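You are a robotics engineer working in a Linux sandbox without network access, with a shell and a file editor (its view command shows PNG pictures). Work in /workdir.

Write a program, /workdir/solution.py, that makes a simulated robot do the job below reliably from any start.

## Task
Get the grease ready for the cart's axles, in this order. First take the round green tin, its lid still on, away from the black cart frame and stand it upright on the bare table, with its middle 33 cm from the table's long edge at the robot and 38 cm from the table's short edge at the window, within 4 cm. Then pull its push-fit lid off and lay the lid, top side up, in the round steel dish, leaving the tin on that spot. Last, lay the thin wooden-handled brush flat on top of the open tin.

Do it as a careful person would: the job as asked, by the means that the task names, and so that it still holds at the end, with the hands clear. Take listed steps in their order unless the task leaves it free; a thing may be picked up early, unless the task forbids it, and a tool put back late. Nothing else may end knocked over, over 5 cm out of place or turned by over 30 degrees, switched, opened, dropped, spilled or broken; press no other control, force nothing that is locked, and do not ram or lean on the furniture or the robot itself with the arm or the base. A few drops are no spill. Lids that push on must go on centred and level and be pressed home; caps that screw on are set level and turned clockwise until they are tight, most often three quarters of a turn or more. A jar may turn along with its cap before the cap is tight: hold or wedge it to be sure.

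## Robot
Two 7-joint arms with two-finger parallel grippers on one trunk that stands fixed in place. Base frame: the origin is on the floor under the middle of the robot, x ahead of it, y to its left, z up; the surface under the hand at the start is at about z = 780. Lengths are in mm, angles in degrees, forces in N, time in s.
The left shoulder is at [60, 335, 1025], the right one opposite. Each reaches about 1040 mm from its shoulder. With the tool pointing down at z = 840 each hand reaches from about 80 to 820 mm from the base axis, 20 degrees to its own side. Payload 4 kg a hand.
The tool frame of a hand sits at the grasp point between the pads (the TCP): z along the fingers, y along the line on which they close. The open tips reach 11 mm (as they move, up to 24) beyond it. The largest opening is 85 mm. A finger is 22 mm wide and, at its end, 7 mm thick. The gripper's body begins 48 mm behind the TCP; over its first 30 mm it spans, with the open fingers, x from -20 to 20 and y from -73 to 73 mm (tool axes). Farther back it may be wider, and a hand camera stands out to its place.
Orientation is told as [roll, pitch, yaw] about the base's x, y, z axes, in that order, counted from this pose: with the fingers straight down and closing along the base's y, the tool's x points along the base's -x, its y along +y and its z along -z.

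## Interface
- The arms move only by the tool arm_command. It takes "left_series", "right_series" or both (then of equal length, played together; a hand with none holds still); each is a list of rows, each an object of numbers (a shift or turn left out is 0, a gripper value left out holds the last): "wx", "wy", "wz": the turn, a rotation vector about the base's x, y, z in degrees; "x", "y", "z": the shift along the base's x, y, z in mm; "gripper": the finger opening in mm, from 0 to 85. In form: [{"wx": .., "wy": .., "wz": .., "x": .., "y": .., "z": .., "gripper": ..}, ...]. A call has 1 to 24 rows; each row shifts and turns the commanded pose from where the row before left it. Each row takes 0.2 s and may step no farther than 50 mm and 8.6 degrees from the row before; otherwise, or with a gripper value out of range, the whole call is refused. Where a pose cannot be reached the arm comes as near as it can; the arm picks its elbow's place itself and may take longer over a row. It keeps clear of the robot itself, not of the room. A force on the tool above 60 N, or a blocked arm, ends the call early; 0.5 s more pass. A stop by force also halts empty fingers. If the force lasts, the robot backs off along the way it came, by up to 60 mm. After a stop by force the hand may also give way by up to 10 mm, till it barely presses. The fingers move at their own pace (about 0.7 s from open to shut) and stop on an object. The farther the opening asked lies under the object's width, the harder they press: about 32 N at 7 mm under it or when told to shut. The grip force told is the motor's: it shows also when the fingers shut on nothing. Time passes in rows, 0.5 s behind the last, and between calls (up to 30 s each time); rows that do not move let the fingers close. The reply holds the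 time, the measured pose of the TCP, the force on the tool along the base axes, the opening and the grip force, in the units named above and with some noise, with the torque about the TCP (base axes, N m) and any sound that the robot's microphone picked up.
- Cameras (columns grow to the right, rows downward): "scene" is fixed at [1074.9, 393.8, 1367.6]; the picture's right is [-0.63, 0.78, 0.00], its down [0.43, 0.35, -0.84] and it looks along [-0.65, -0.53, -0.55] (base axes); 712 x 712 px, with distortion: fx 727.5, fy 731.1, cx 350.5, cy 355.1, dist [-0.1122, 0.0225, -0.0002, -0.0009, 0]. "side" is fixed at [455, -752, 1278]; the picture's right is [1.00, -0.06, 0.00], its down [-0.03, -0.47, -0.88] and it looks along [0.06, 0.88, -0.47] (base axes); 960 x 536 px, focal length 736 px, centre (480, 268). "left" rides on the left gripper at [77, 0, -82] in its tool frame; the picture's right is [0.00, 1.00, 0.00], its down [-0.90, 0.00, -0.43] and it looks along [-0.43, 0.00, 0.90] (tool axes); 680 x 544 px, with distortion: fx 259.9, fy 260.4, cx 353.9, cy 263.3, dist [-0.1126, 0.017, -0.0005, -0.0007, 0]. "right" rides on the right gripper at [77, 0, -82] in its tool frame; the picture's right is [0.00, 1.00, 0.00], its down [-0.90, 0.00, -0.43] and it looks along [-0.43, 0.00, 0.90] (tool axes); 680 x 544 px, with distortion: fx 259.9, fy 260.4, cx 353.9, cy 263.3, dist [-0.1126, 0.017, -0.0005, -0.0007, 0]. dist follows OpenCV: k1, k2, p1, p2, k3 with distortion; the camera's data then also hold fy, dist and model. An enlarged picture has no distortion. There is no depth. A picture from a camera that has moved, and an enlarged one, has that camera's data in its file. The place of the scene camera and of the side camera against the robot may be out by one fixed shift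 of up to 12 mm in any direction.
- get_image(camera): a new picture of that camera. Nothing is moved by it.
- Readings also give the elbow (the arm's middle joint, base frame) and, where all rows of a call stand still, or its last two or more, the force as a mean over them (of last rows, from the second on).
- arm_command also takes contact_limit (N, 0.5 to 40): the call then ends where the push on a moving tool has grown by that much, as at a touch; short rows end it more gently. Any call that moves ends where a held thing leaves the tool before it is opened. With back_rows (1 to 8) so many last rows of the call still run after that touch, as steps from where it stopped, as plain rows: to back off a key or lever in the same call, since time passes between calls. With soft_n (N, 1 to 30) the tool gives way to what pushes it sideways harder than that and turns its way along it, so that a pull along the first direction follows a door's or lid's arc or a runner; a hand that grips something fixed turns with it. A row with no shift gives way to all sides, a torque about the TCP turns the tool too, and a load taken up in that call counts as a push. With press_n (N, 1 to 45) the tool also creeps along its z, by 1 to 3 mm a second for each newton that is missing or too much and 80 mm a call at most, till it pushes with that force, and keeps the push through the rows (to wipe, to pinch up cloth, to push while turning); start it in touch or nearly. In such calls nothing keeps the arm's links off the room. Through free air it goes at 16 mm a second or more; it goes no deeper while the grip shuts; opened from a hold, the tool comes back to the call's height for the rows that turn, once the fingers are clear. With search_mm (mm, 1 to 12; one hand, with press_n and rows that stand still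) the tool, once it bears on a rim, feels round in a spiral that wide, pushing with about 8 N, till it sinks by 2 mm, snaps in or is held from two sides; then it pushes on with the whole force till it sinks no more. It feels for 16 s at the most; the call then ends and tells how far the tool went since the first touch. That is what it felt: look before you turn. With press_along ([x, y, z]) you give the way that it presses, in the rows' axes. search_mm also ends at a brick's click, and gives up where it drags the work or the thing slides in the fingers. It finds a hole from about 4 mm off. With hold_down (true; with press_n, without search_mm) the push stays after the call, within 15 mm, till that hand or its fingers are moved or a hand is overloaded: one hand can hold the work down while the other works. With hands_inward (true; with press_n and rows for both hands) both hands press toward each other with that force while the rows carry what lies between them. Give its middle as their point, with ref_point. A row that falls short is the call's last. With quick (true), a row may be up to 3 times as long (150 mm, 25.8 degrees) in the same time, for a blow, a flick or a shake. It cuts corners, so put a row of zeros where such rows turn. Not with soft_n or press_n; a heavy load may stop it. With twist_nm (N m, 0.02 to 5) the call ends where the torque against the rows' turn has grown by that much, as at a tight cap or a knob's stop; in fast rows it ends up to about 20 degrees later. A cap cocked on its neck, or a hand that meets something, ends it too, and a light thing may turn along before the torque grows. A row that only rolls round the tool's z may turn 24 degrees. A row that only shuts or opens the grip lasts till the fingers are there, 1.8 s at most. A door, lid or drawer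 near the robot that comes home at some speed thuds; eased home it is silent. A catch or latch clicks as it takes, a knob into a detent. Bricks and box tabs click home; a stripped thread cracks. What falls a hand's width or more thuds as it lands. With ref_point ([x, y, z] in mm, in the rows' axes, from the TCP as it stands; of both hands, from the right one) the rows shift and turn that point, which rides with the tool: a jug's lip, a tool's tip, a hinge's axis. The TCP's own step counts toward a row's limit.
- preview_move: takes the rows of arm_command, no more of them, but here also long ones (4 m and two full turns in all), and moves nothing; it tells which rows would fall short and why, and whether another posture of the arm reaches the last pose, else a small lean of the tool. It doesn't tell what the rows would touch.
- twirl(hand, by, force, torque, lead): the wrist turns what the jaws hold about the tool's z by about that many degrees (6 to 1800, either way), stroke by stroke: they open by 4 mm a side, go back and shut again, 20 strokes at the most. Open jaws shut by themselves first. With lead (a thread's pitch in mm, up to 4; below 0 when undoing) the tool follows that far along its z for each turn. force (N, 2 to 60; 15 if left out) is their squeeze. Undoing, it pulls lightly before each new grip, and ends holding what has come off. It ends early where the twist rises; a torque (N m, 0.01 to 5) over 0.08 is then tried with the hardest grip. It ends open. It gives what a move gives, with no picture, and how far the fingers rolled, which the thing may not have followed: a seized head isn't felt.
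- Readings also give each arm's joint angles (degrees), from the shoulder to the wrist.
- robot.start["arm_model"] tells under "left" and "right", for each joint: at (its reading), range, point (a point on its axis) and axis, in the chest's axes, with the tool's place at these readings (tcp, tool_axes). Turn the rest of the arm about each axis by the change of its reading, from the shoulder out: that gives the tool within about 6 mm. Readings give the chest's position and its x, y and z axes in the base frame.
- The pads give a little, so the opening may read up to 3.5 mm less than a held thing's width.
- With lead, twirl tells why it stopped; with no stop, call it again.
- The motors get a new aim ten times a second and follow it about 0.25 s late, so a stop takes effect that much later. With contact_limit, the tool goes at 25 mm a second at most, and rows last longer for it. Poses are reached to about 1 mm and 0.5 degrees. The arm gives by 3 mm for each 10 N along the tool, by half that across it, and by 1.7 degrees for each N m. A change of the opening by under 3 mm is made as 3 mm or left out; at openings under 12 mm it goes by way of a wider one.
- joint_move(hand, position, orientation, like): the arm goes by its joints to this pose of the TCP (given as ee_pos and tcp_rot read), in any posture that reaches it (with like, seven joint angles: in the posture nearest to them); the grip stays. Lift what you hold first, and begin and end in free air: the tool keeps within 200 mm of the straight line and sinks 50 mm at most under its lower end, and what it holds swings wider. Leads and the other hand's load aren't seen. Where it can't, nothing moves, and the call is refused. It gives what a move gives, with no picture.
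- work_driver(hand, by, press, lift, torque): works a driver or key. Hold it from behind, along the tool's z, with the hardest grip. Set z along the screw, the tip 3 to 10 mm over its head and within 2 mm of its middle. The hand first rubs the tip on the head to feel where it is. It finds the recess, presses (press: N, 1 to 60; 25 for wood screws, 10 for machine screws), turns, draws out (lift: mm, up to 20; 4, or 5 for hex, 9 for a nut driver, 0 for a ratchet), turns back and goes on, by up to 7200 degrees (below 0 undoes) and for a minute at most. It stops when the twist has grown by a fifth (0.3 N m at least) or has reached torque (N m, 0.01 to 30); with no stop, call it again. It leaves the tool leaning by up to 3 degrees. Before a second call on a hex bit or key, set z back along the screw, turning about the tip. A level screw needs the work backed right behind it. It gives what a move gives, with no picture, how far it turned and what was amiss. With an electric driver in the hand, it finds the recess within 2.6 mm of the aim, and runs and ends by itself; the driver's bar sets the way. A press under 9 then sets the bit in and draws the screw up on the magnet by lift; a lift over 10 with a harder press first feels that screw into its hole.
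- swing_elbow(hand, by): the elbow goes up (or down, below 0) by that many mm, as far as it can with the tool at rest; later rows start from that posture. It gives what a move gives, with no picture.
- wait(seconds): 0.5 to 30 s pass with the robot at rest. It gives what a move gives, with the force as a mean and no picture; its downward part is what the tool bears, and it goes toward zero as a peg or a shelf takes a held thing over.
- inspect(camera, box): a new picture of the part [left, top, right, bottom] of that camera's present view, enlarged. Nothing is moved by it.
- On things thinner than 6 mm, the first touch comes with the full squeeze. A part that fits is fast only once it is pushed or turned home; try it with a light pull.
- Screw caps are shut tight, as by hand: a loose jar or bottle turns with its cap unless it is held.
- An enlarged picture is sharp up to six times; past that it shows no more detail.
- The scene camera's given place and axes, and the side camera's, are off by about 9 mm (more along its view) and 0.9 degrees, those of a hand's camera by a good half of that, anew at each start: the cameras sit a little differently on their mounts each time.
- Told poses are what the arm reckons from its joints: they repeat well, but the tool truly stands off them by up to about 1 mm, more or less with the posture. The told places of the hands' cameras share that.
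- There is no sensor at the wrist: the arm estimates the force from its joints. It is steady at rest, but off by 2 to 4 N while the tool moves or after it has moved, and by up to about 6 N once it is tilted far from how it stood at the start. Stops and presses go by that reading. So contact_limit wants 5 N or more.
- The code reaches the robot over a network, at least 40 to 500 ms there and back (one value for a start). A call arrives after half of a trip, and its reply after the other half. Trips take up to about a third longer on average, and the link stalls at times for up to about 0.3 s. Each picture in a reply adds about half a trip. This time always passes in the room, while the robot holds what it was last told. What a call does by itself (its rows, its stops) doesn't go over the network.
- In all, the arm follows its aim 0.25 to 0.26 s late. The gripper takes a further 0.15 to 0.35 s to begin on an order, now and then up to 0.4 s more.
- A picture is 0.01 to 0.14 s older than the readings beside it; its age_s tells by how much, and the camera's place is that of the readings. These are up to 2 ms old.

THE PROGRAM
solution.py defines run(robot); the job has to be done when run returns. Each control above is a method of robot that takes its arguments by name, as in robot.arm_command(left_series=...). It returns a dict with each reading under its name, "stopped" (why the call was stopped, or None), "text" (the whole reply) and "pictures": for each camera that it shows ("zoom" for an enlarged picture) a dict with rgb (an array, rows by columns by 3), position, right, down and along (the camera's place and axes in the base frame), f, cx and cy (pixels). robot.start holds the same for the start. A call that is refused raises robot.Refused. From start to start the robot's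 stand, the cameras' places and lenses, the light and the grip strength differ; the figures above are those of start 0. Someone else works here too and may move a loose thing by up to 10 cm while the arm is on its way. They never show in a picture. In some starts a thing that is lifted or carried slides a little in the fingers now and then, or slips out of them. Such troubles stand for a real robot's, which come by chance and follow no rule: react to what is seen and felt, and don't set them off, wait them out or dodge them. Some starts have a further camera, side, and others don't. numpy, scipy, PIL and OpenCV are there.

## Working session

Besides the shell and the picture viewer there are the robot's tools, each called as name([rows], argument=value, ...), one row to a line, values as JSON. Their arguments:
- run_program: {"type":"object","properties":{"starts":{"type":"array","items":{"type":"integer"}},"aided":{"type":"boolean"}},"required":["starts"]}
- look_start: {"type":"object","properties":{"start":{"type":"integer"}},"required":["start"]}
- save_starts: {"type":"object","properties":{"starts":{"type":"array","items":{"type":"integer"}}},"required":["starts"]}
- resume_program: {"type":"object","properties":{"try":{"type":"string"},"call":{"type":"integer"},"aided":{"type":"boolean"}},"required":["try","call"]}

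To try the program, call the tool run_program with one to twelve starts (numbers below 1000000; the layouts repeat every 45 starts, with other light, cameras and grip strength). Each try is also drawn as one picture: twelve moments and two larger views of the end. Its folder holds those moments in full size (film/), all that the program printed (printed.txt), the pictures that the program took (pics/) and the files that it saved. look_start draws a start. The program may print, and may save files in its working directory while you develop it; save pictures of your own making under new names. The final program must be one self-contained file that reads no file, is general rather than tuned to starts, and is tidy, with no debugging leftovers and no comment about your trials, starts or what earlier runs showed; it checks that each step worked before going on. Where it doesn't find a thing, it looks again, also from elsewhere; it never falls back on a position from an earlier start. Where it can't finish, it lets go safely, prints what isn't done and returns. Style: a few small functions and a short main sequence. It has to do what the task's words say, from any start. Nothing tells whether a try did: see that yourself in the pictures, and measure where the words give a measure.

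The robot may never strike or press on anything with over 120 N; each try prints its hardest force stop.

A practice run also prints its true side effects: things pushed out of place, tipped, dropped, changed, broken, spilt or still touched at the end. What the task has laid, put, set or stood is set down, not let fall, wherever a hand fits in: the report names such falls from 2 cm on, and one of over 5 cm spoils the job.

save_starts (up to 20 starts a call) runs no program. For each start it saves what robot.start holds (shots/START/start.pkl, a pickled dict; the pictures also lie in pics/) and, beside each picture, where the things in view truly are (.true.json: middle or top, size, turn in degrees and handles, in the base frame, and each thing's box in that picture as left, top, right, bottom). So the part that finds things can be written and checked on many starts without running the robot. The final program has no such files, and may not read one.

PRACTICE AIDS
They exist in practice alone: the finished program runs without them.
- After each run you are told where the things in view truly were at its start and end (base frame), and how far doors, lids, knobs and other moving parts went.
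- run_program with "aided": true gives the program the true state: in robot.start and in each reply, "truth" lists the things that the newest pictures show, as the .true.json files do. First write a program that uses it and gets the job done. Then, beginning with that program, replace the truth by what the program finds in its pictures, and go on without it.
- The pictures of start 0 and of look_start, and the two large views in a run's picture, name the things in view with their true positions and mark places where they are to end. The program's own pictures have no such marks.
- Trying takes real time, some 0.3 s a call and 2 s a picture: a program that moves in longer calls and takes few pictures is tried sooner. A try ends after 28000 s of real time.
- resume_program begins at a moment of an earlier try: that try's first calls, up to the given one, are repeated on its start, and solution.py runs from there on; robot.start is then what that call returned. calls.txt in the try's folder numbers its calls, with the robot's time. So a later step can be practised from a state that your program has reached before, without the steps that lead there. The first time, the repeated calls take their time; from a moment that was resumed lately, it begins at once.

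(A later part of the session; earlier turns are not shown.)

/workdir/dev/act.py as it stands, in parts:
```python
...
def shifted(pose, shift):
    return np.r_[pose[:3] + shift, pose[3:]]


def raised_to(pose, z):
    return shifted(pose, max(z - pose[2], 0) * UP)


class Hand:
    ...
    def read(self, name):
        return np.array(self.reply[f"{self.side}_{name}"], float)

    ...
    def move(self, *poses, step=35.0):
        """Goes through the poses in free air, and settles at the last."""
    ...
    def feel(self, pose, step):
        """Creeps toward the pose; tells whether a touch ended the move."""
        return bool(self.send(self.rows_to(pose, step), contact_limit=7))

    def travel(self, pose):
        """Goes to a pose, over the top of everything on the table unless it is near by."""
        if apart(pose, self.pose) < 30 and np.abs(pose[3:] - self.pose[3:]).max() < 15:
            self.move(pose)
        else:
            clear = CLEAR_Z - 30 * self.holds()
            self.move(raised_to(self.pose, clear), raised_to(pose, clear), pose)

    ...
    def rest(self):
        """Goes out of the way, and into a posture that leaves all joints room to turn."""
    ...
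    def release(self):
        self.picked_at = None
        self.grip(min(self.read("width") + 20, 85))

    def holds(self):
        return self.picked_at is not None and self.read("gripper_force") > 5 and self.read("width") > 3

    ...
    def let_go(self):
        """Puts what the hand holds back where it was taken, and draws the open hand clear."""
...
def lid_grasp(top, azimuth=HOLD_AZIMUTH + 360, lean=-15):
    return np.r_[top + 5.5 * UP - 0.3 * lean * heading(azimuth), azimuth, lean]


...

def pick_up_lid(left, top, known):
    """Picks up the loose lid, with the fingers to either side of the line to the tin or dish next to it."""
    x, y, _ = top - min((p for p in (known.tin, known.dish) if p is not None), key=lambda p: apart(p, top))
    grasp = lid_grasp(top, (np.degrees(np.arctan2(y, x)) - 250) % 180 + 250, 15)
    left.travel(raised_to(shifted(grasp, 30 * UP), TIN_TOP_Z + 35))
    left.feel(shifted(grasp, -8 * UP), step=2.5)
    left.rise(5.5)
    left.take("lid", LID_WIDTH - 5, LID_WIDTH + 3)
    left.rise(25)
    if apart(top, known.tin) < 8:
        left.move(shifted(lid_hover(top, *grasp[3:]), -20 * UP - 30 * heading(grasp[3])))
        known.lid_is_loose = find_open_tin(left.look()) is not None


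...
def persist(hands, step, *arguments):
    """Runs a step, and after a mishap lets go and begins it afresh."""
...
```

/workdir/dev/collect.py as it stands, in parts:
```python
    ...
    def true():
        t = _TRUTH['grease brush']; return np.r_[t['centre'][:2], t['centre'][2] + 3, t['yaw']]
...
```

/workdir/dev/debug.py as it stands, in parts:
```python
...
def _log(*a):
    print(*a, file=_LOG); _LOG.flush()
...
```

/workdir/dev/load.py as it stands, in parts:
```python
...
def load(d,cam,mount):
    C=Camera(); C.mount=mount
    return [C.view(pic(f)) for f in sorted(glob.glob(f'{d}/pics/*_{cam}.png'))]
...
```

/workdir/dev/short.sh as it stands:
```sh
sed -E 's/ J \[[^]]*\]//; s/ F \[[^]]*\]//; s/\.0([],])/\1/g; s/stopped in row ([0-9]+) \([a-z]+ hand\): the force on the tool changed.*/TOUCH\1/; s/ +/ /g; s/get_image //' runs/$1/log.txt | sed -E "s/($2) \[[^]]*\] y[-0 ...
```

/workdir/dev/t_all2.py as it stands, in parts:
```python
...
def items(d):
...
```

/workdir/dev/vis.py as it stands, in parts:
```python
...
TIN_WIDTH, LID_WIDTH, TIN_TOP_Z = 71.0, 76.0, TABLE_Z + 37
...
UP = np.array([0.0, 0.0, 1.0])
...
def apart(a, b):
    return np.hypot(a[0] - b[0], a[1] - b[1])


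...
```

View /tmp/m.png

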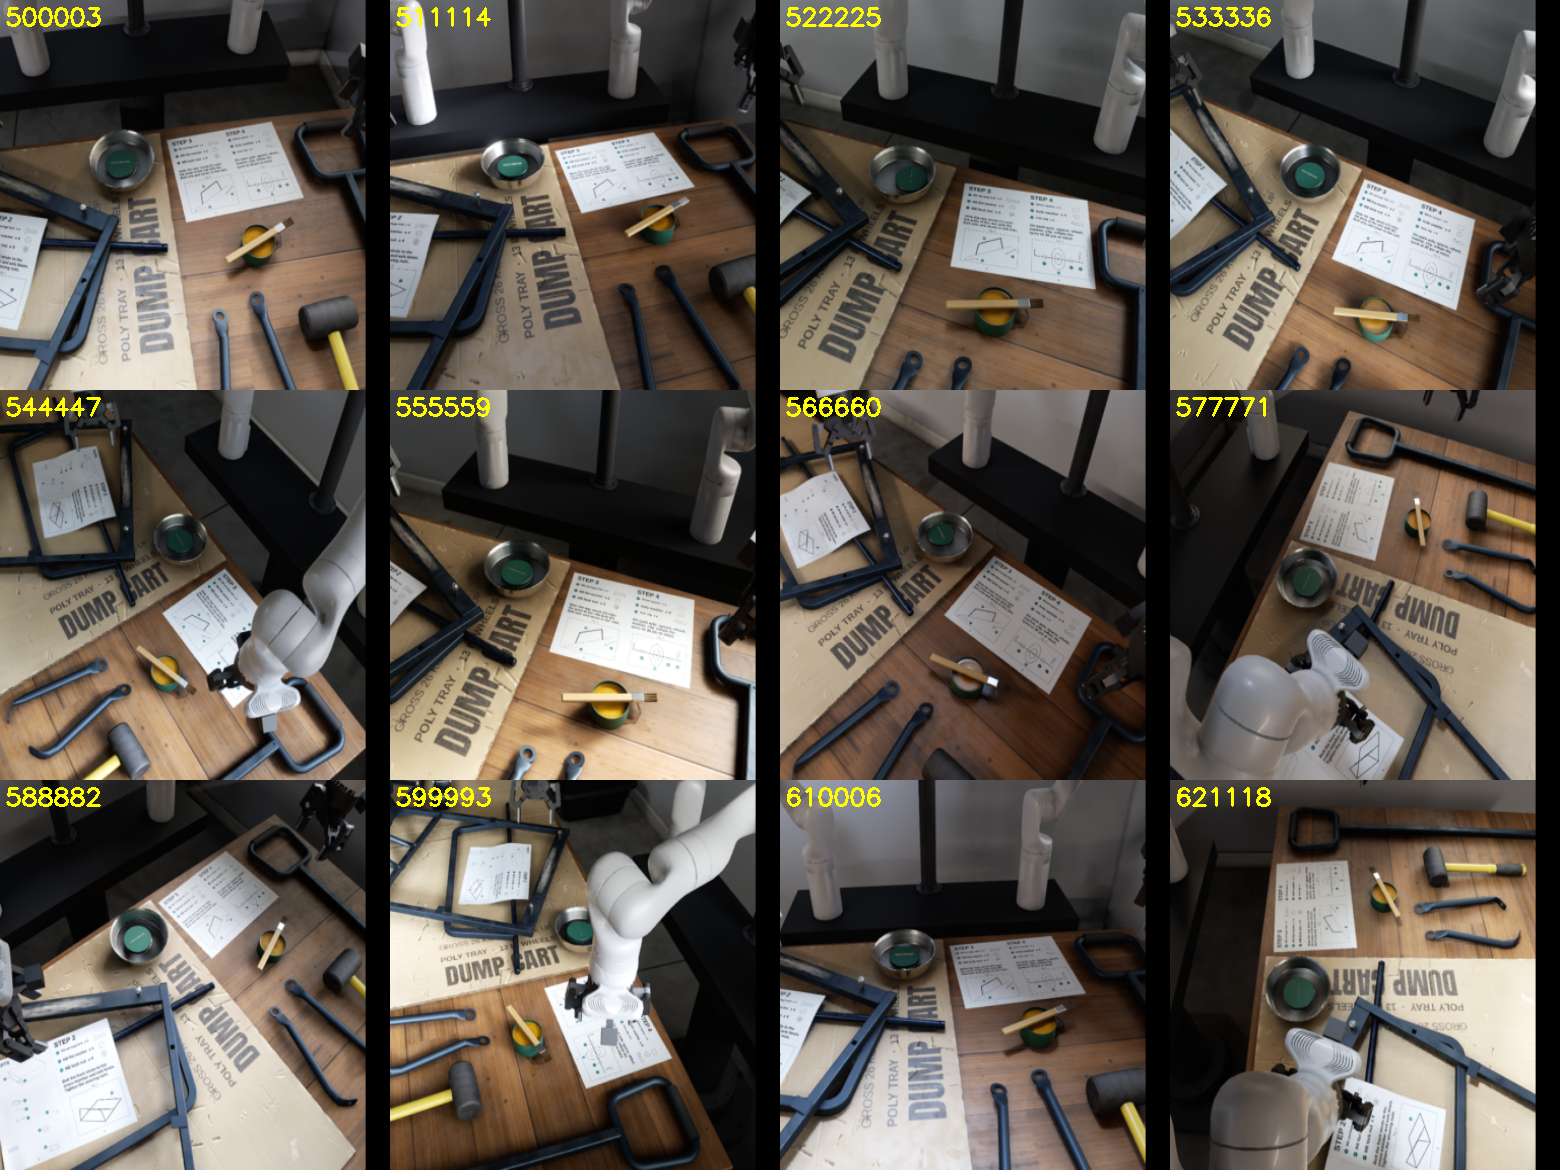

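View /workdir/runs/033_start522225/film.png

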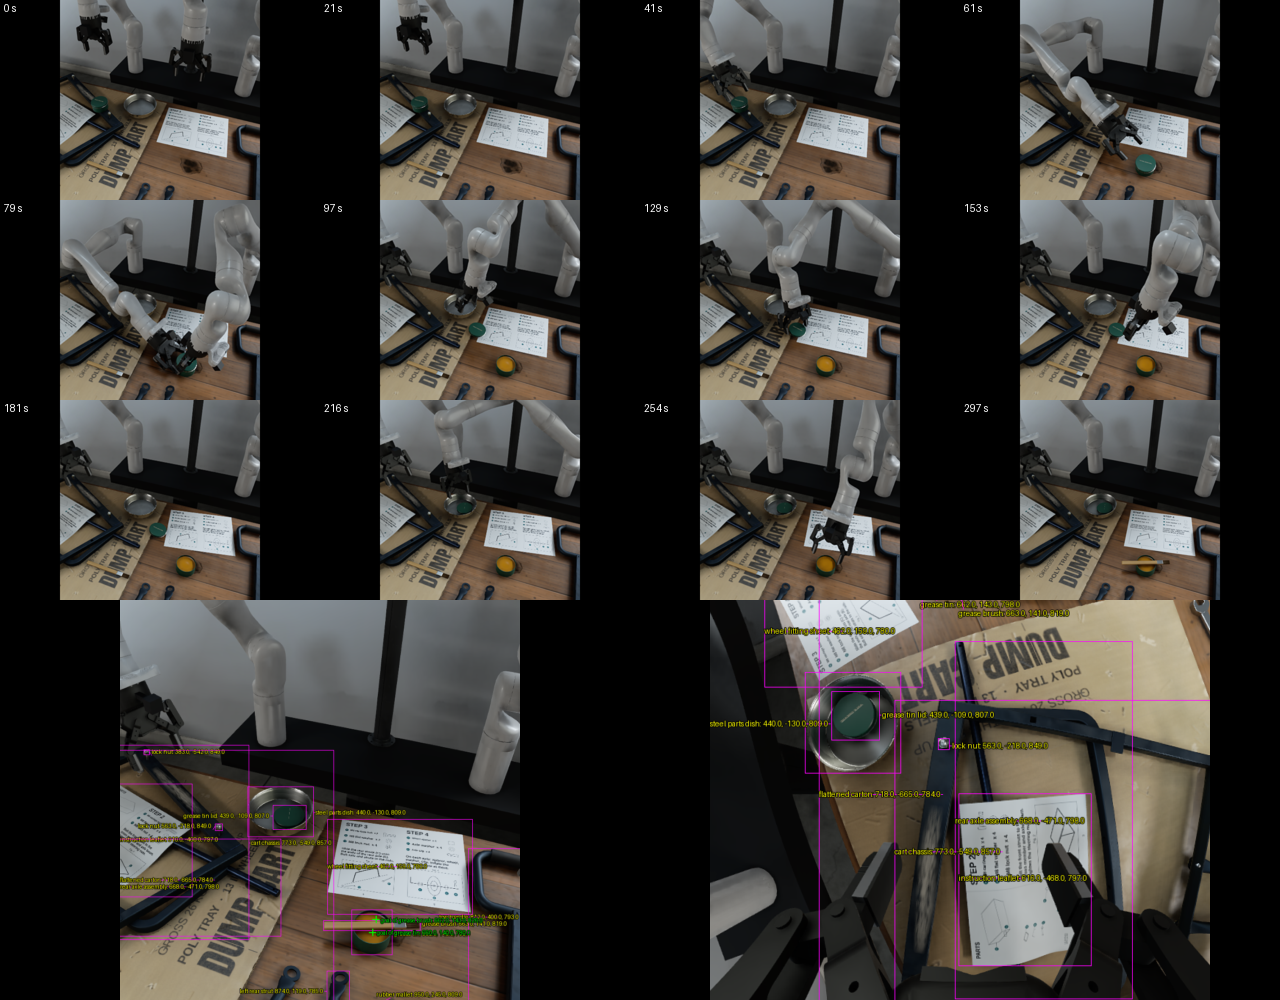

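```bash
cd /workdir && python3 - <<'E'
from PIL import Image, ImageDraw
n=['085','087','088','113','115','116','140','142','143','151','173','176']
W,H=510,408
m=Image.new('RGB',(W*3,H*4))
for i,k in enumerate(n):
    im=Image.open(f'runs/033_start522225/pics/{k}_left.png').convert('RGB').resize((W,H))
    ImageDraw.Draw(im).text((5,5),k,fill=(255,255,0))
    m.paste(im,(i%3*W,i//3*H))
m.save('/tmp/m2.png')
E
ls runs/033_start522225/film; cat dev/build.sh; grep -n DBG dev/act.py | head -40
```

```text
00_0s.png
01_21s.png
02_41s.png
03_61s.png
04_79s.png
05_97s.png
06_129s.png
07_153s.png
08_181s.png
09_216s.png
10_254s.png
11_297s.png
cd /workdir; cat dev/vis.py dev/act.py dev/debug.py > solution.py
```

View /tmp/m2.png

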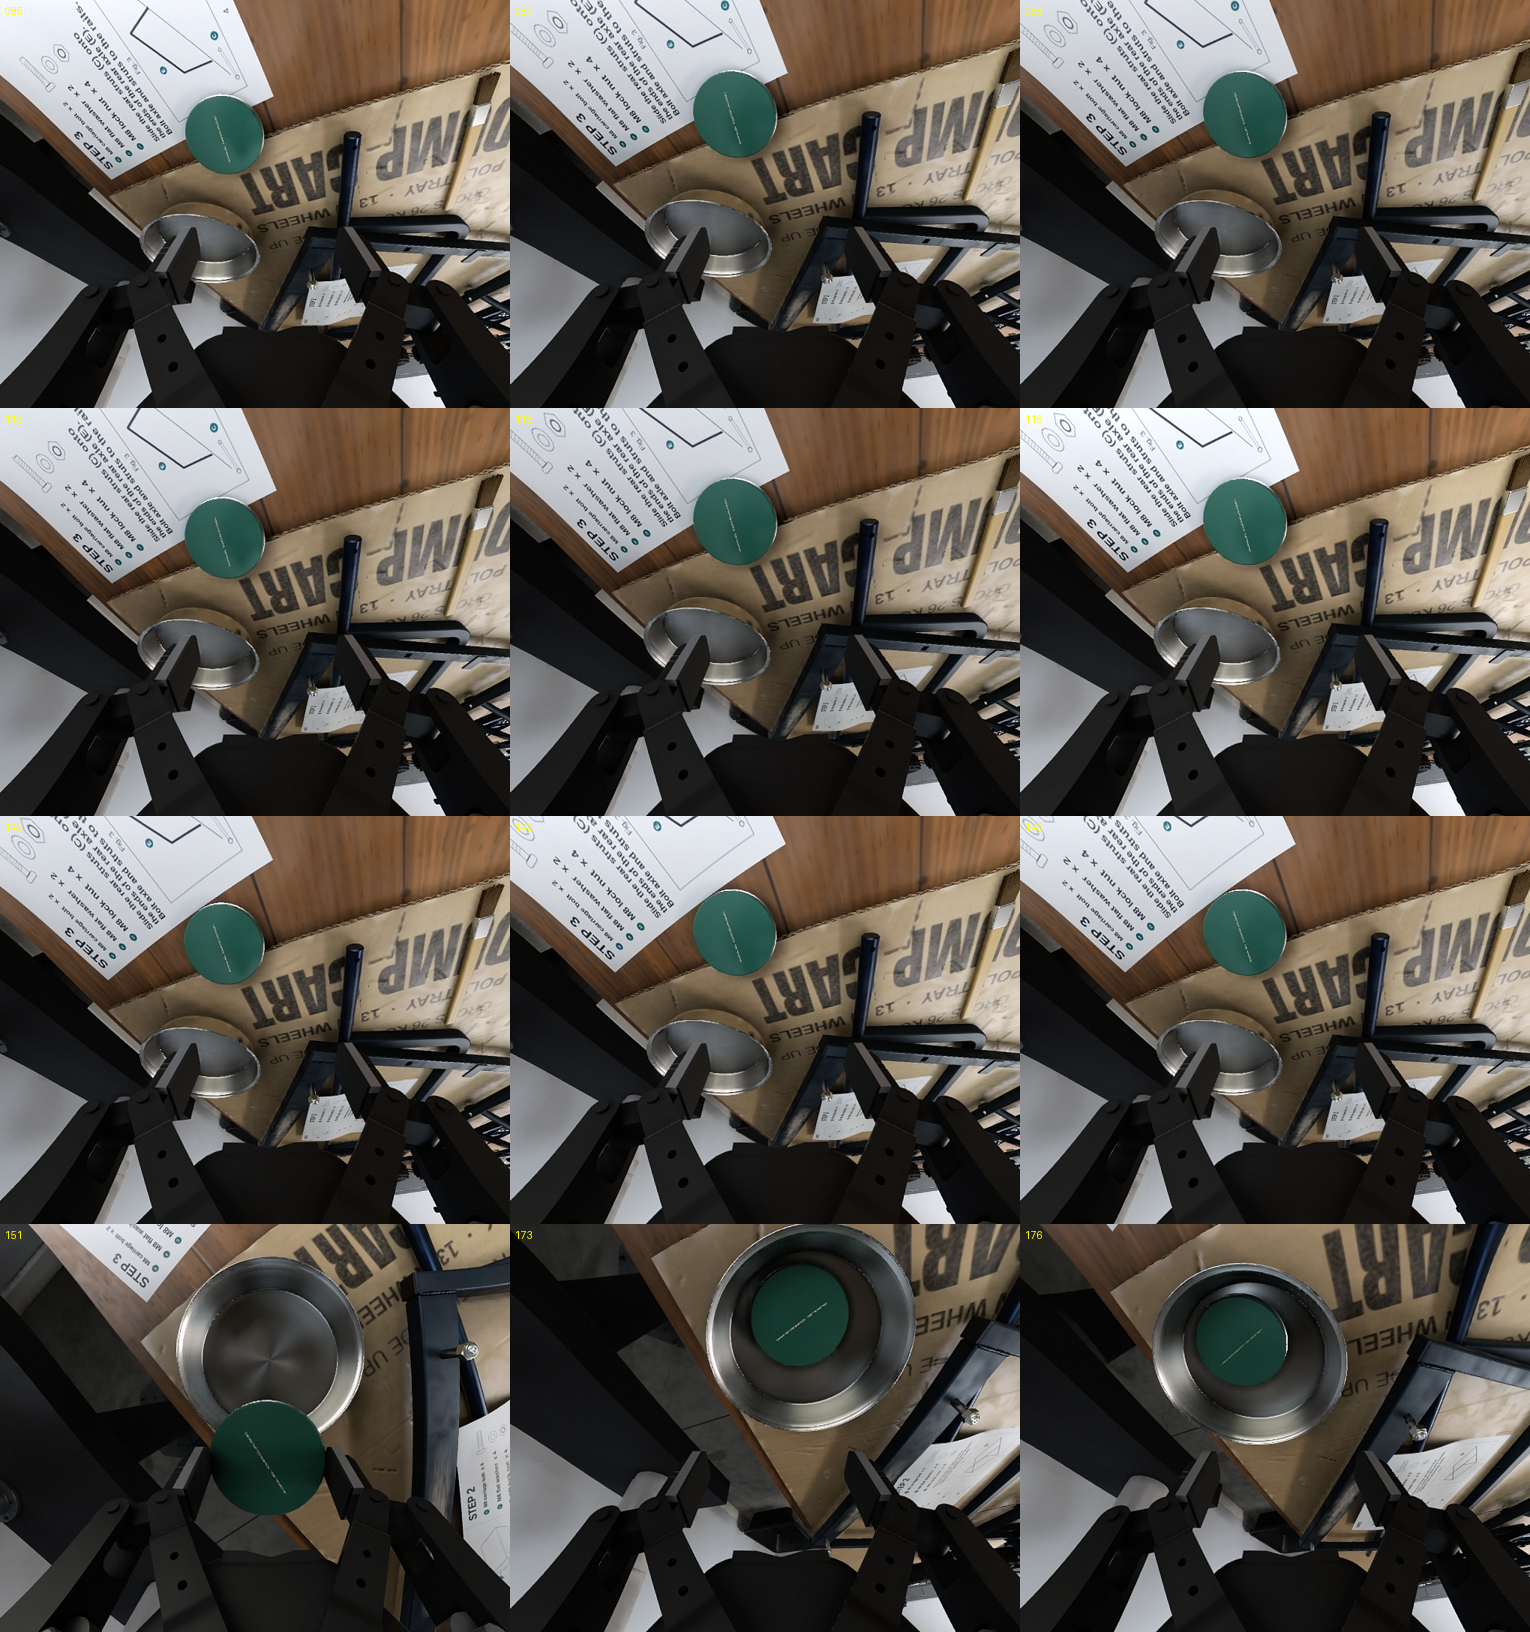

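```bash
cd /workdir && ls dev; cat dev/debug.py; for f in dev/drop*; do echo "== $f"; cat $f; done; cat dev/harness.sh 2>/dev/null
```

```text
act.py
b3a.pkl
b3b.pkl
base.py
bdata.py
bscore.py
build.sh
cache_b.py
collect.py
debug.py
diag.py
drop.py
drop_brush.py
drop_cfg.py
drop_tin.py
drop_tin2.py
edge_runs.pkl
ends.py
final.sh
final_v1.py
final_v2.py
final_v3.py
final_v4.py
lg.sh
load.py
m1.py
mounts.pkl
nth.py
sheet.py
short.sh
t_1510.py
t_all.py
t_all2.py
t_b1.py
t_b10.py
t_b11.py
t_b12.py
t_b2.py
t_b3.py
t_b4.py
t_b5.py
t_b6.py
t_b7.py
t_b8.py
t_b9.py
t_cal.py
t_cal2.py
t_cast.py
t_col.py
t_dishcol.py
t_edge.py
t_edge_chk.py
t_edge_one.py
t_edge_prep.py
t_edge_v.py
t_edge_var.py
t_find.py
t_green.py
t_hold.py
t_let.py
t_low.py
t_ly.py
t_mount.py
t_patch.py
t_rad.py
t_surv.py
v_brush.py
v_edge.py
v_hue.py
v_lid.py
v_tin.py
vis.py
vis_old.py


# ---- dev logging
import time as _time
_LOG = open('log.txt', 'w')
def _log(*a):
    print(*a, file=_LOG); _LOG.flush()
np.set_printoptions(precision=1, suppress=True, linewidth=200)
_TRUTH = {}
def _note(r):
    for t in r.get('truth', []) or []:
        _TRUTH[t['name']] = t
class _Spy:
    def __init__(s, robot): s._r = robot; s.start = robot.start; s.Refused = robot.Refused; s.n = 0; _note(robot.start)
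    def __getattr__(s, name):
        def call(**kw):
            r = getattr(s._r, name)(**kw); s.n += 1; _note(r)
            if name == 'arm_command':
                for h in ('left', 'right'):
                    if h + '_series' in kw:
                        extra = [l for l in r['text'].split('\n') if not l.startswith(('left', 'right', 'chest', 'time'))]
                        _log(s.n, 't%.0f' % r['time'], h[0].upper(), len(kw[h + '_series']), 'feel' if 'contact_limit' in kw else '', np.array(r[h + '_ee_pos']), np.array(r[h + '_tcp_rot']), 'F', np.array(r[h + '_ft_force']), 'J', np.array(r[h + '_joint angles']).astype(int), 'w', r[h + '_width'], r[h + '_gripper_force'], *[e[:90] for e in extra])
            else:
                _log(s.n, name, kw.get('camera'), *['%s %s y%.0f t%.0f' % (t['name'].replace('grease ', '').replace('steel parts ', ''), t['centre'], t['yaw'], t['tilt']) for t in r.get('truth', []) or [] if t['name'].startswith(('grease', 'steel parts'))])
            return r
        return call
def _wrap(name):
    f = globals()[name]
    def g(*a, **k):
        DBG.clear(); t = _time.process_time(); r = f(*a, **k)
        _log('   ', name, r if name != 'calibrate' else (r, a[0][0].camera.mount), ['%.2f' % np.max(d) for d in DBG], '%.1fs' % (_time.process_time() - t))
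        return r
    globals()[name] = g
for _n in ('find_lid', 'find_dish', 'find_open_tin', 'find_green', 'lid_side', 'find_brush', 'find_spot', 'calibrate'):
    _wrap(_n)
_run = run
def run(robot):
    _run(_Spy(robot))
== dev/drop.py


def _drops(robot):
    left, right = Hand(robot, "left"), Hand(robot, "right")
    left.pose[3] = left.pose[3] % 360 + 360; right.pose[3] %= 360
    left.camera.mount[:], right.camera.mount[:] = MOUNTS
    spot = np.array([657, 145, 817.])
    known = SimpleNamespace(spot=spot, tin=spot, dish=np.array([440, -130, 830.]), lid_is_loose=True)
    left.picked_at = lid_grasp(spot)
    right.rest()
    real_lay = lay_lid
    for place in PLACES:
        _log('0 DROP', place)
        pose = lid_grasp(np.array(place, float), *left.picked_at[3:])
        left.travel(pose)
        left.release()
        left.let_go(); left.rest()
        if place is not PLACES[-1]:
            globals()['lay_lid'] = lambda *a: None
        else:
            globals()['lay_lid'] = real_lay
        persist([left, right], move_lid, left, right, known)
        if not left.holds():
            _log('0 already in dish'); break
        left.move(raised_to(left.pose, 880))
def run(robot):
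    try: _drops(_Spy(robot))
    except Mishap as e: print('FAILED', e)
== dev/drop_brush.py


_real_lay_brush = lay_brush
def _drops(left, spot, guess):
    globals()['lay_brush'] = _real_lay_brush
    for k, (along, across) in enumerate(OFFS[int(spot[0] + 25) // 50 % 3]):
        _log('0 DROP', along, across)
        with suppress(Mishap):
            take_brush(left, guess if k == 0 else np.r_[spot[:2], 791, 110], spot)
            left.travel(brush_pose(spot + 25 * UP + along * heading(110) + across * heading(20), BRUSH_AZIMUTH))
        left.release(); left.let_go(); left.rest()
        try:
            persist([left], _real_lay_brush, left, spot, guess); print('ok', along, across)
        except Mishap as e:
            print('FAILED', along, across, e); return
lay_brush = _drops
OFFS = [[(48, 0), (0, 36), (10, 15)], [(-50, 0), (70, 5), (-30, 28)], [(25, 30), (-75, 0), (55, -20)]]
== dev/drop_cfg.py

MOUNTS = [ -0.1,  -0. ,  -0.2,   0.3, -10.3,   3.7], [ 0.3, -0.1, -0.1, -1.4,  2.7, -9.4]
DISTS = [0]
== dev/drop_tin.py


def _drops(robot):
    left, right = Hand(robot, "left"), Hand(robot, "right")
    right.pose[3] = (right.pose[3] + 90) % 360 - 90
    left.camera.mount[:], right.camera.mount[:] = MOUNTS
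    spot = np.array([660, 240, 817.]); top = np.array([523, -189, 863.2])
    known = SimpleNamespace(spot=spot, tin=np.array([600, 180, 870.]), tin_may_lie=True)
    right.rest()
    for s in DISTS:
        _log('0 DROP', s)
        if s:
            with suppress(Mishap):
                take_tin(right, find_lid, see_tin(right, find_lid, spot, 70))
                a = tin_grasp(top + 42 * UP, 70); way = (spot - top) * (1, 1, 0); way /= np.linalg.norm(way)
                right.move(raised_to(right.pose, 900), shifted(a, s * way))
            known.tin = at_height(right.pose + 50 * np.r_[way, 0, 0], 870)
            right.release(); right.let_go(); right.rest()
        persist([right], fetch_tin, right, known)
        print('ok', s)
def run(robot):
    try: _drops(_Spy(robot))
    except (Mishap, ValueError) as e: print('FAILED', e)
== dev/drop_tin2.py


def _drops(robot):
    left, right = Hand(robot, "left"), Hand(robot, "right")
    spot, brush = survey(left, find_spot, in_any(find_brush))
    tin, dish = survey(right, in_any(find_lid), in_any(find_dish))
    known = SimpleNamespace(spot=spot, tin=tin, dish=dish, tin_may_lie=False, lid_is_loose=False)
    top = see_tin(right, find_lid, tin, 70)
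    for s in DISTS:
        _log('0 DROP', s)
        with suppress(Mishap):
            take_tin(right, find_lid, see_tin(right, find_lid, known.tin, 70))
            way = (spot - top) * (1, 1, 0); way /= np.linalg.norm(way)
            a = tin_grasp(top + (42 if s else 12) * UP, 70)
            right.move(raised_to(right.pose, a[2]), shifted(a, s * way))
        known.tin, known.tin_may_lie = at_height(right.pose + 50 * np.r_[way, 0, 0], 870), True
        right.release(); right.let_go(); right.rest()
        persist([right], fetch_tin, right, known)
        known.tin = spot
        print('ok', s)
def run(robot):
    try: _drops(_Spy(robot))
    except (Mishap, ValueError) as e: print('FAILED', e)
```

```bash
cd /workdir && python3 - <<'E'
import json,glob
f=sorted(glob.glob('shots/0/pics/*scene*.true.json')+glob.glob('shots/0/*scene*.true.json'))
print(f)
d=json.load(open(f[0]))
for t in (d if isinstance(d,list) else d.get('things',d)):
    print({k:v for k,v in t.items() if k in('name','centre','middle','top','size','yaw')})
E
```

```text
['shots/0/pics/000_scene.true.json']
{'name': 'grease tin', 'centre': [523.0, -289.0, 844.0], 'size': [71.0, 71.0, 36.0], 'yaw': 90.0}
{'name': 'assembly table right end', 'top': [660.0, 140.0, 780.0], 'size': [280.0, 120.0], 'yaw': 90.0}
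{'name': 'grease brush', 'centre': [770.0, -119.0, 792.0], 'size': [171.0, 15.0, 7.0], 'yaw': 90.0}
{'name': 'wheel fitting sheet', 'centre': [465.0, 135.0, 780.0]}
{'name': 'grease tin lid', 'centre': [523.0, -289.0, 859.0], 'size': [76.0, 76.0, 9.0], 'yaw': 90.0}
{'name': 'lock nut', 'centre': [563.0, -218.0, 849.0], 'size': [14.0, 14.0, 8.0], 'yaw': 90.0}
{'name': 'steel parts dish', 'centre': [440.0, -130.0, 809.0], 'size': [150.0, 146.0, 42.0], 'yaw': 90.0}
{'name': 'lock nut', 'centre': [383.0, -542.0, 849.0], 'size': [15.0, 13.0, 8.0], 'yaw': 90.0}
{'name': 'tow handle', 'centre': [812.0, 400.0, 793.0], 'size': [198.0, 875.0, 28.0], 'yaw': 90.0}
```

```bash
cd /workdir && cat > dev/drop_edge.py <<'E'


_real_lay_lid = lay_lid
def _drops(left, known):
    globals()['lay_lid'] = lambda *a: None
    for dx, dy in OFFS[int(known.spot[0] + 25) // 50 % 3]:
        _log('0 DROP', dx, dy)
        pose = lid_grasp(np.r_[known.spot[:2] + (dx, dy), 825.], *left.picked_at[3:])
        with suppress(Mishap):
            left.travel(pose)
            left.feel(shifted(pose, -35 * UP), step=2)
        left.release(); left.let_go(); left.rest()
        try:
            persist([left], move_lid, left, None, known); print('ok', dx, dy)
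        except Mishap as e:
            print('FAILED', dx, dy, e); return
        if not left.holds():
            return
        with suppress(Mishap):
            left.move(raised_to(left.pose, 880))
    globals()['lay_lid'] = _real_lay_lid
    _real_lay_lid(left, known)
lay_lid = _drops
lay_brush = lambda *a: None
OFFS = [[(-140, -135), (-110, -150), (-160, -165)], [(-140, -128), (-120, -142), (-100, -170)], [(-150, -140), (-90, -132), (-130, -155)]]
E
python3 - <<'E'
s=open('/workdir/dev/act.py').read()
old=s[s.index('def pick_up_lid'):s.index('    left.travel(raised_to(shifted(grasp, 30 * UP), TIN_TOP_Z + 35))')]
new='''def pick_up_lid(left, top, known):
    """Picks up the loose lid. The fingers close along the carton's edge, or across the line to a tin or dish nearby."""
    x, y, _ = top - min((p for p in (known.tin, known.dish) if p is not None), key=lambda p: apart(p, top))
    azimuth = 270 if np.hypot(x, y) > 125 else (np.degrees(np.arctan2(y, x)) - 250) % 180 + 250
    grasp = lid_grasp(top, azimuth, 15)
'''
open('/workdir/dev/act.py','w').write(s.replace(old,new))
E
cat dev/vis.py dev/act.py dev/debug.py dev/drop_edge.py > solution.py
```

```text
(no output)
```

run_program(starts=[500003,511114,577771], aided=true)

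```text
start 500003: the program ran to its end; ended at 258 s after 142 calls; force stops 0; side effects: none; picture: runs/034_start500003/film.png
truly, at the start (base frame, mm): grease tin middle [572.0, -240.0, 844.0], turned 90.0 degrees; assembly table right end top [710.0, 190.0, 780.0], turned 90.0 degrees; grease brush middle [820.0, -70.0, 792.0], turned 90.0 degrees; grease tin lid middle [572.0, -240.0, 859.0], turned 90.0 degrees; wheel fitting sheet middle [515.0, 185.0, 780.0], its own corners [[633.0, 51.0, 780.0], [613.0, 334.0, 780.0], [397.0, 319.0, 780.0], [417.0, 36.0, 780.0]], 100% lying open; lock nut middle [612.0, -168.0, 849.0], turned 90.0 degrees; steel parts dish middle [490.0, -80.0, 809.0], turned 90.0 degrees; lock nut middle [433.0, -492.0, 849.0], turned 90.0 degrees
truly, at the end (base frame, mm): grease tin middle [713.0, 189.0, 798.0], turned 89.0 degrees; assembly table right end top [710.0, 190.0, 780.0], turned 90.0 degrees; grease brush middle [820.0, -70.0, 792.0], turned 90.0 degrees; lock nut middle [612.0, -168.0, 849.0], turned 90.0 degrees; instruction leaflet middle [666.0, -418.0, 797.0], its own corners [[730.0, -584.0, 790.0], [807.0, -311.0, 788.0], [601.0, -253.0, 806.0], [524.0, -526.0, 801.0]], 100% lying open; lock nut middle [433.0, -492.0, 849.0], turned 90.0 degrees; rear axle assembly middle [718.0, -422.0, 798.0], turned 80.0 degrees; tow handle middle [863.0, 450.0, 793.0], turned 90.0 degrees; wheel fitting sheet middle [514.0, 186.0, 780.0], its own corners [[636.0, 56.0, 780.0], [607.0, 339.0, 780.0], [392.0, 317.0, 780.0], [421.0, 34.0, 780.0]], 100% lying open; grease tin lid middle [489.0, -81.0, 807.0], turned 84.0 degrees; steel parts dish middle [490.0, -80.0, 809.0], turned 90.0 degrees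; rubber mallet middle [1000.0, 295.0, 809.0], turned -177.0 degrees; cart chassis middle [823.0, -499.0, 857.0], turned 90.0 degrees; flattened carton middle [768.0, -615.0, 784.0], turned 90.0 degrees; left rear strut middle [924.0, 169.0, 785.0], turned 123.0 degrees
ok -150 -140
ok -90 -132
ok -130 -155

start 511114: the program ran to its end; ended at 263 s after 135 calls; force stops 0; side effects: none; picture: runs/034_start511114/film.png
truly, at the start (base frame, mm): grease tin middle [522.0, -240.0, 844.0], turned 90.0 degrees; assembly table right end top [660.0, 190.0, 780.0], turned 90.0 degrees; grease brush middle [770.0, -70.0, 792.0], turned 90.0 degrees; wheel fitting sheet middle [465.0, 185.0, 780.0], its own corners [[583.0, 51.0, 780.0], [563.0, 334.0, 780.0], [347.0, 319.0, 780.0], [367.0, 36.0, 780.0]], 100% lying open; grease tin lid middle [522.0, -240.0, 859.0], turned 90.0 degrees; lock nut middle [562.0, -168.0, 849.0], turned 90.0 degrees; steel parts dish middle [440.0, -80.0, 809.0], turned 90.0 degrees; lock nut middle [383.0, -492.0, 849.0], turned 90.0 degrees
truly, at the end (base frame, mm): grease tin middle [664.0, 191.0, 798.0], turned 89.0 degrees; assembly table right end top [660.0, 190.0, 780.0], turned 90.0 degrees; grease brush middle [770.0, -70.0, 792.0], turned 90.0 degrees; lock nut middle [562.0, -168.0, 849.0], turned 90.0 degrees; instruction leaflet middle [616.0, -418.0, 797.0], its own corners [[680.0, -584.0, 790.0], [757.0, -311.0, 788.0], [551.0, -253.0, 806.0], [474.0, -526.0, 801.0]], 100% lying open; rear axle assembly middle [668.0, -422.0, 798.0], turned 80.0 degrees; tow handle middle [813.0, 450.0, 793.0], turned 90.0 degrees; lock nut middle [383.0, -492.0, 849.0], turned 90.0 degrees; wheel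 fitting sheet middle [463.0, 187.0, 780.0], its own corners [[588.0, 60.0, 780.0], [552.0, 342.0, 780.0], [338.0, 314.0, 780.0], [374.0, 32.0, 780.0]], 100% lying open; grease tin lid middle [441.0, -80.0, 807.0], turned 85.0 degrees; steel parts dish middle [440.0, -80.0, 809.0], turned 90.0 degrees; rubber mallet middle [950.0, 295.0, 809.0], turned -177.0 degrees; cart chassis middle [773.0, -499.0, 857.0], turned 90.0 degrees; flattened carton middle [718.0, -615.0, 784.0], turned 90.0 degrees; left rear strut middle [874.0, 169.0, 785.0], turned 123.0 degrees
ok -140 -128
ok -120 -142
ok -100 -170

start 577771: the program ran to its end; ended at 261 s after 130 calls; force stops 0; side effects: none; picture: runs/034_start577771/film.png
truly, at the start (base frame, mm): grease tin middle [472.0, -240.0, 844.0], turned 90.0 degrees; assembly table right end top [610.0, 190.0, 780.0], turned 90.0 degrees; grease brush middle [720.0, -70.0, 792.0], turned 90.0 degrees; grease tin lid middle [472.0, -240.0, 859.0], turned 90.0 degrees; lock nut middle [512.0, -168.0, 849.0], turned 90.0 degrees; wheel fitting sheet middle [415.0, 185.0, 780.0], its own corners [[533.0, 51.0, 780.0], [513.0, 334.0, 780.0], [297.0, 319.0, 780.0], [317.0, 36.0, 780.0]], 100% lying open; steel parts dish middle [390.0, -80.0, 809.0], turned 90.0 degrees; lock nut middle [333.0, -492.0, 849.0], turned 90.0 degrees; instruction leaflet middle [566.0, -418.0, 797.0], its own corners [[630.0, -584.0, 790.0], [707.0, -311.0, 788.0], [501.0, -253.0, 806.0], [424.0, -526.0, 801.0]], 100% lying open; rear axle assembly middle [618.0, -422.0, 798.0], turned 80.0 degrees
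truly, at the end (base frame, mm): grease tin middle [600.0, 110.0, 798.0], turned 88.0 degrees; assembly table right end top [610.0, 190.0, 780.0], turned 90.0 degrees; grease brush middle [720.0, -70.0, 792.0], turned 90.0 degrees; instruction leaflet middle [566.0, -418.0, 797.0], its own corners [[630.0, -584.0, 790.0], [707.0, -311.0, 788.0], [501.0, -253.0, 806.0], [424.0, -526.0, 801.0]], 100% lying open; lock nut middle [512.0, -168.0, 849.0], turned 90.0 degrees; rear axle assembly middle [618.0, -422.0, 798.0], turned 80.0 degrees; tow handle middle [763.0, 450.0, 793.0], turned 90.0 degrees; rubber mallet middle [900.0, 295.0, 809.0], turned -177.0 degrees; cart chassis middle [723.0, -499.0, 857.0], turned 90.0 degrees; wheel fitting sheet middle [421.0, 195.0, 780.0], its own corners [[549.0, 70.0, 780.0], [508.0, 351.0, 780.0], [294.0, 320.0, 780.0], [335.0, 39.0, 780.0]], 100% lying open; grease tin lid middle [391.0, -81.0, 807.0], turned 83.0 degrees; steel parts dish middle [390.0, -80.0, 809.0], turned 90.0 degrees; left rear strut middle [824.0, 169.0, 785.0], turned 123.0 degrees; flattened carton middle [668.0, -615.0, 784.0], turned 90.0 degrees; tie bar middle [904.0, -597.0, 904.0], turned to 0.0 degrees (shut 0.0, open 30.0); right rear strut middle [845.0, 83.0, 785.0], turned -122.0 degrees
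truly, parts that move: tie bar turns from 0 (shut) to 30 (open) degrees: 0 at the start, 0 to 0 on the way, 0 at the end
ok -140 -135
ok -110 -150
ok -160 -165
```

```bash
cd /workdir && sh dev/short.sh 034_start577771 'dish|brush' | sed -n '/DROP/,$p' | head -70; echo; for s in 500003 511114; do sh dev/short.sh 034_start$s 'dish|brush' | sed -n '/DROP/,$p' | grep -E 'DROP|feel|stopped'; done
```

```text
0 DROP -140 -135
51 t105 L 18 feel [472.3 59.3 798.4] [ 0.1 -15. -110. ] w 74.1 36.6 TOUCH18
59 left tin [600, 110, 798] y88 t0 tin lid [471, 56, 789] y87 t6 
 find_lid None ['0.15'] 0.3s
61 left tin [600, 110, 798] y88 t0 tin lid [471, 56, 789] y87 t6 
 find_lid [480.5 65.9 804.8] ['0.94'] 0.7s
63 left tin [600, 110, 798] y88 t0 tin lid [471, 56, 789] y87 t6 
 find_lid [473.3 56.7 796.8] ['0.97'] 0.4s
65 left tin [600, 110, 798] y88 t0 tin lid [471, 56, 789] y87 t6 
 find_lid [472.8 56. 796.1] ['0.97'] 0.4s
66 left tin [600, 110, 798] y88 t0 tin lid [471, 56, 789] y87 t6 
 find_lid [472.9 56. 796.2] ['0.97'] 0.4s
 find_dish None ['0.51'] 0.1s
69 t140 L 24 feel [473.9 61.7 794.2] [ 0. 15.1 90. ] w 85.3 0.3
0 DROP -110 -150
75 t152 L 18 feel [500.5 44.6 801.2] [-0.1 15.1 90. ] w 75.5 36.3 TOUCH18
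84 left tin [600, 110, 798] y88 t0 tin lid [500, 39, 790] y85 t8 
 find_lid None ['0.47'] 0.3s
86 left tin [600, 110, 798] y88 t0 tin lid [500, 39, 790] y85 t8 
 find_lid [507.3 49.3 807.1] ['0.94'] 0.7s
88 left tin [600, 110, 798] y88 t0 tin lid [500, 39, 790] y85 t8 
 find_lid [502.7 39.2 798.1] ['0.96'] 0.4s
90 left tin [600, 110, 798] y88 t0 tin lid [500, 39, 790] y85 t8 
 find_lid [501.7 38.6 796.9] ['0.96'] 0.4s
91 left tin [600, 110, 798] y88 t0 tin lid [500, 39, 790] y85 t8 
 find_lid [501.8 38.6 797.1] ['0.96'] 0.4s
 find_dish None ['0.43'] 0.1s
94 t190 L 24 feel [501.2 44.1 794.1] [ 0.1 15.1 90. ] w 85.3 0.1
0 DROP -160 -165
100 t202 L 18 feel [449.8 29.3 802.6] [ 0. 14.8 90. ] w 75.5 36.0 TOUCH18
109 left tin [600, 110, 798] y88 t0 tin lid [450, 24, 792] y85 t11 
 find_lid None ['0.10'] 0.2s
111 left tin [600, 110, 798] y88 t0 tin lid [450, 24, 792] y85 t11 
 find_lid [464.2 44.1 818.2] ['0.79'] 0.6s
113 left tin [600, 110, 798] y88 t0 tin lid [450, 24, 792] y85 t11 
 find_lid [452.7 25.7 801.4] ['0.94'] 0.3s
115 left tin [600, 110, 798] y88 t0 tin lid [450, 24, 792] y85 t11 
 find_lid [451.9 24.2 800.1] ['0.96'] 0.3s
116 left tin [600, 110, 798] y88 t0 tin lid [450, 24, 792] y85 t11 
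 find_lid [451.9 24.2 800.1] ['0.95'] 0.3s
 find_dish [391.3 -79.1 830. ] ['0.70'] 0.0s
118 t235 L 22 feel [450.6 20.1 800.3] [ 0.6 15. -120.6] w 86.0 1.2
124 left tin [600, 110, 798] y88 t0 tin lid [353, -140, 872] y84 t11 
 find_dish [391.6 -80.4 830. ] ['0.87'] 0.1s
126 t252 L 24 feel [389.3 -85. 823.3] [ 0.1 15.1 -120.7] w 75.1 36.6 TOUCH20
129 left tin [600, 110, 798] y88 t0 tin lid [391, -81, 807] y83 t0 
 find_lid [390.9 -81.7 809.7] ['0.98'] 0.5s
 find_dish [391.1 -79.1 822. ] ['0.91'] 0.1s

0 DROP -150 -140
60 t105 L 18 feel [563.4 53.1 800.4] [ 0. -15.1 -110.1] w 74.1 42.8 TOUCH18
78 t138 L 24 feel [566.5 53.8 793.2] [-0.1 14.9 90. ] w 85.0 1.0
79 t138 L 1 feel [566.3 53.7 792.6] [ 0.2 14.9 90. ] w 85.4 1.8
0 DROP -90 -132
85 t150 L 18 feel [622.5 60.5 796.6] [-0.1 14.9 90. ] w 75.7 42.5
102 t184 L 24 feel [623.2 59.4 793.5] [-0.1 15.1 90. ] w 85.0 0.1
103 t185 L 2 feel [623. 59.4 793.3] [ 0.1 15.1 90. ] w 85.0 0.3 TOUCH2
0 DROP -130 -155
109 t196 L 18 feel [582.2 38. 800.3] [-0.1 15.1 89.9] w 75.7 43.4 TOUCH18
128 t233 L 24 feel [584.7 39. 794.4] [-0.1 15. 89.8] w 85.0 0.0
129 t234 L 1 feel [584.9 38.8 793.6] [-0.1 15. 89.9] w 85.0 0.2
137 t248 L 24 feel [489.4 -75.6 818.4] [ 0. 14.9 89.9] w 75.7 43.0 TOUCH21
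0 DROP -140 -128
52 t103 L 18 feel [524.9 67. 797.7] [ 0. -15.1 -110.1] w 74.4 41.3
70 t137 L 24 feel [524.4 64.6 793.7] [-0.2 14.9 90. ] w 85.1 0.5
71 t138 L 4 feel [524.3 64.7 793.7] [-0.1 14.9 90. ] w 85.1 0.0 TOUCH3
0 DROP -120 -142
77 t149 L 18 feel [542.1 53.3 803.3] [-0.1 14.9 90. ] w 76.0 40.9 TOUCH18
96 t186 L 24 feel [543.5 53.2 793.8] [ 0. 14.9 89.8] w 85.6 0.3
97 t187 L 1 feel [543.6 53.1 793.7] [ 0. 14.9 89.8] w 85.6 0.2
0 DROP -100 -170
103 t198 L 18 feel [562.5 24.9 802.7] [ 0. 14.9 89.9] w 75.5 40.6 TOUCH17
122 t236 L 24 feel [563. 25.8 798.6] [ 0.1 15.2 89.9] w 85.1 0.4 TOUCH24
130 t251 L 24 feel [440.8 -77.4 819.6] [-0.1 15.2 89.9] w 75.5 41.3 TOUCH21
```

```bash
cd /workdir && sed -E 's/ J \[[^]]*\]//' runs/034_start577771/log.txt | awk '$1>=30 && $1<=59 && $1+0==$1' | cut -c1-170; ls runs/034_start577771/film; python3 - <<'E'
from PIL import Image, ImageDraw
import glob
fs=sorted(glob.glob('/workdir/runs/034_start577771/film/*.png'))[2:8]
m=Image.new('RGB',(1500,1000))
for i,f in enumerate(fs):
    im=Image.open(f).convert('RGB'); im.thumbnail((500,500)); ImageDraw.Draw(im).text((5,5),f[-12:],fill=(255,255,0)); m.paste(im,(i%3*500,i//3*500))
m.save('/tmp/m2.png')
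E
```

```text
30 get_image right tin [610.0, 190.0, 798.0] y90 t0 brush [720.0, -70.0, 792.0] y90 t0 tin lid [610.0, 190.0, 813.0] y90 t0 dish [390.0, -80.0, 809.0] y90 t0
31 t65 R 6  [588.5 131.4 842.8] [   0.2   65.1 -110.1] F [ 0.   1.3 -0.7] w 85.3 0.1
32 t68 R 9 feel [588.4 133.1 800.7] [  -0.1   65.  -110.4] F [0.7 1.9 0.9] w 85.3 0.1
33 get_image right tin [610.0, 190.0, 798.0] y90 t0 brush [720.0, -70.0, 792.0] y90 t0 tin lid [610.0, 190.0, 813.0] y90 t0 dish [390.0, -80.0, 809.0] y90 t0
34 t70 R 7  [604.  174.6 798. ] [   0.1   65.  -110.1] F [0.  0.4 0.3] w 85.3 0.0
35 t72 R 3  [604.  174.4 798.1] [   0.3   65.1 -110. ] F [0.3 0.1 0.2] w 69.7 36.5
36 t74 L 8  [634.6 257.8 929. ] [  -0.2  -15.  -110.1] F [-0.5  1.1  0.5] w 85.3 0.0
37 t76 L 4  [613.9 200.9 851.6] [  -0.2  -15.  -110.1] F [1.3 1.  0.1] w 85.3 0.0
38 t78 L 7 feel [610.3 193.7 821.7] [  -0.3  -15.1 -110. ] F [1.9 0.4 0.7] w 85.3 0.0
39 t80 L 3  [610.7 193.9 822.2] [  -0.2  -15.  -110.1] F [2.  0.3 1.3] w 74.8 36.6
40 t81 L 1  [610.5 194.2 822.2] [  -0.2  -15.  -110. ] F [ 2.4  0.7 -3.2] w 74.8 37.0
40 t81 R 1  [603.7 175.  798. ] [   0.3   65.3 -110. ] F [-0.9 -0.2  4.7] w 69.7 37.3
41 t82 L 1  [610.1 194.8 822.6] [  -0.3  -14.9 -109.8] F [ 3.2  1.1 -8.9] w 74.8 36.5
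41 t82 R 1  [603.4 175.6 797.8] [   0.4   65.5 -110. ] F [-1.9 -0.6  7.6] w 69.7 37.5
42 t83 L 1  [610.4 194.1 826.9] [  -0.2  -15.  -110.1] F [0.9 0.6 1. ] w 74.5 37.3 heard: pop
42 t83 R 1  [604.  175.2 797. ] [   0.6   65.6 -109.7] F [-1.8 -1.2  9.7] w 69.7 36.8 heard: pop
43 t84 L 1  [610.5 194.1 829.6] [  -0.2  -15.  -110.1] F [ 0.5  0.8 -0.4] w 74.5 36.5
43 t84 R 1  [604.  175.2 797. ] [   0.6   65.6 -109.7] F [-1.2 -1.   9.4] w 69.7 36.7
44 t85 R 2  [604.1 175.2 797.3] [   0.    65.3 -110.2] F [-0.1  1.1  0.3] w 69.7 37.1
45 t88 L 7  [637.9 269.5 854.9] [  -0.2  -15.  -110.1] F [ 0.7 -0.1 -0.5] w 74.5 37.1
46 t89 R 3  [604.1 175.1 797.2] [  -0.1   65.3 -110.3] F [-0.1  0.6  0.2] w 69.7 37.0
47 t91 R 3  [603.9 175.1 796.9] [  -0.1   65.3 -110.3] F [0.7 0.8 0. ] w 85.3 0.2
48 t93 R 5  [585.3 123.2 800.7] [  -0.1   65.3 -110.3] F [ 1.2  2.  -0.9] w 85.3 0.0
49 t98 R 20  [ 559.3 -330.4  999.1] [  -0.1   25.2 -110.4] F [ 1.5  1.  -0.8] w 85.3 0.1
50 t101 L 12  [471.8  58.9 830.7] [   0.1  -15.  -110. ] F [0.5 0.8 0.4] w 74.5 37.3
51 t105 L 18 feel [472.3  59.3 798.4] [   0.1  -15.  -110. ] F [0.1 0.3 1.5] w 74.1 36.6 stopped in row 18 (left hand): the force on the tool changed by as much as was as
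52 t107 L 3  [472.3  59.3 798.4] [   0.1  -15.  -110. ] F [-0.4 -0.1  0.5] w 85.3 0.1
53 t108 L 2  [472.3  59.3 798.5] [   0.1  -15.  -110. ] F [-0.3 -0.2  0.5] w 85.3 0.0
54 t109 L 3  [472.3  59.3 798.5] [   0.1  -15.  -110. ] F [-0.3 -0.1  0.6] w 85.3 0.0
55 t112 L 9  [475.6  69.5 910.8] [   0.1  -15.  -110. ] F [ 0.5  0.1 -1.3] w 85.3 0.1
56 t113 L 3  [475.7  70.  910. ] [   0.1  -15.  -110. ] F [ 0.4  0.3 -1.3] w 85.3 0.1
57 t116 L 13  [ 600.1  359.6 1020.4] [   0.1  -15.  -110. ] F [-0.4 -0.2  0.1] w 85.3 0.2
58 t119 L 11  [595.9 153.7 872.6] [   0.  -15. -110.] F [0.8 0.5 0.5] w 85.3 0.0
59 get_image left tin [600.0, 110.0, 798.0] y88 t0 brush [720.0, -70.0, 792.0] y90 t0 tin lid [471.0, 56.0, 789.0] y87 t6 dish [390.0, -80.0, 809.0] y90 t0
00_0s.png
01_22s.png
02_43s.png
03_54s.png
04_72s.png
05_89s.png
06_112s.png
07_133s.png
08_165s.png
09_185s.png
10_220s.png
11_261s.png
```

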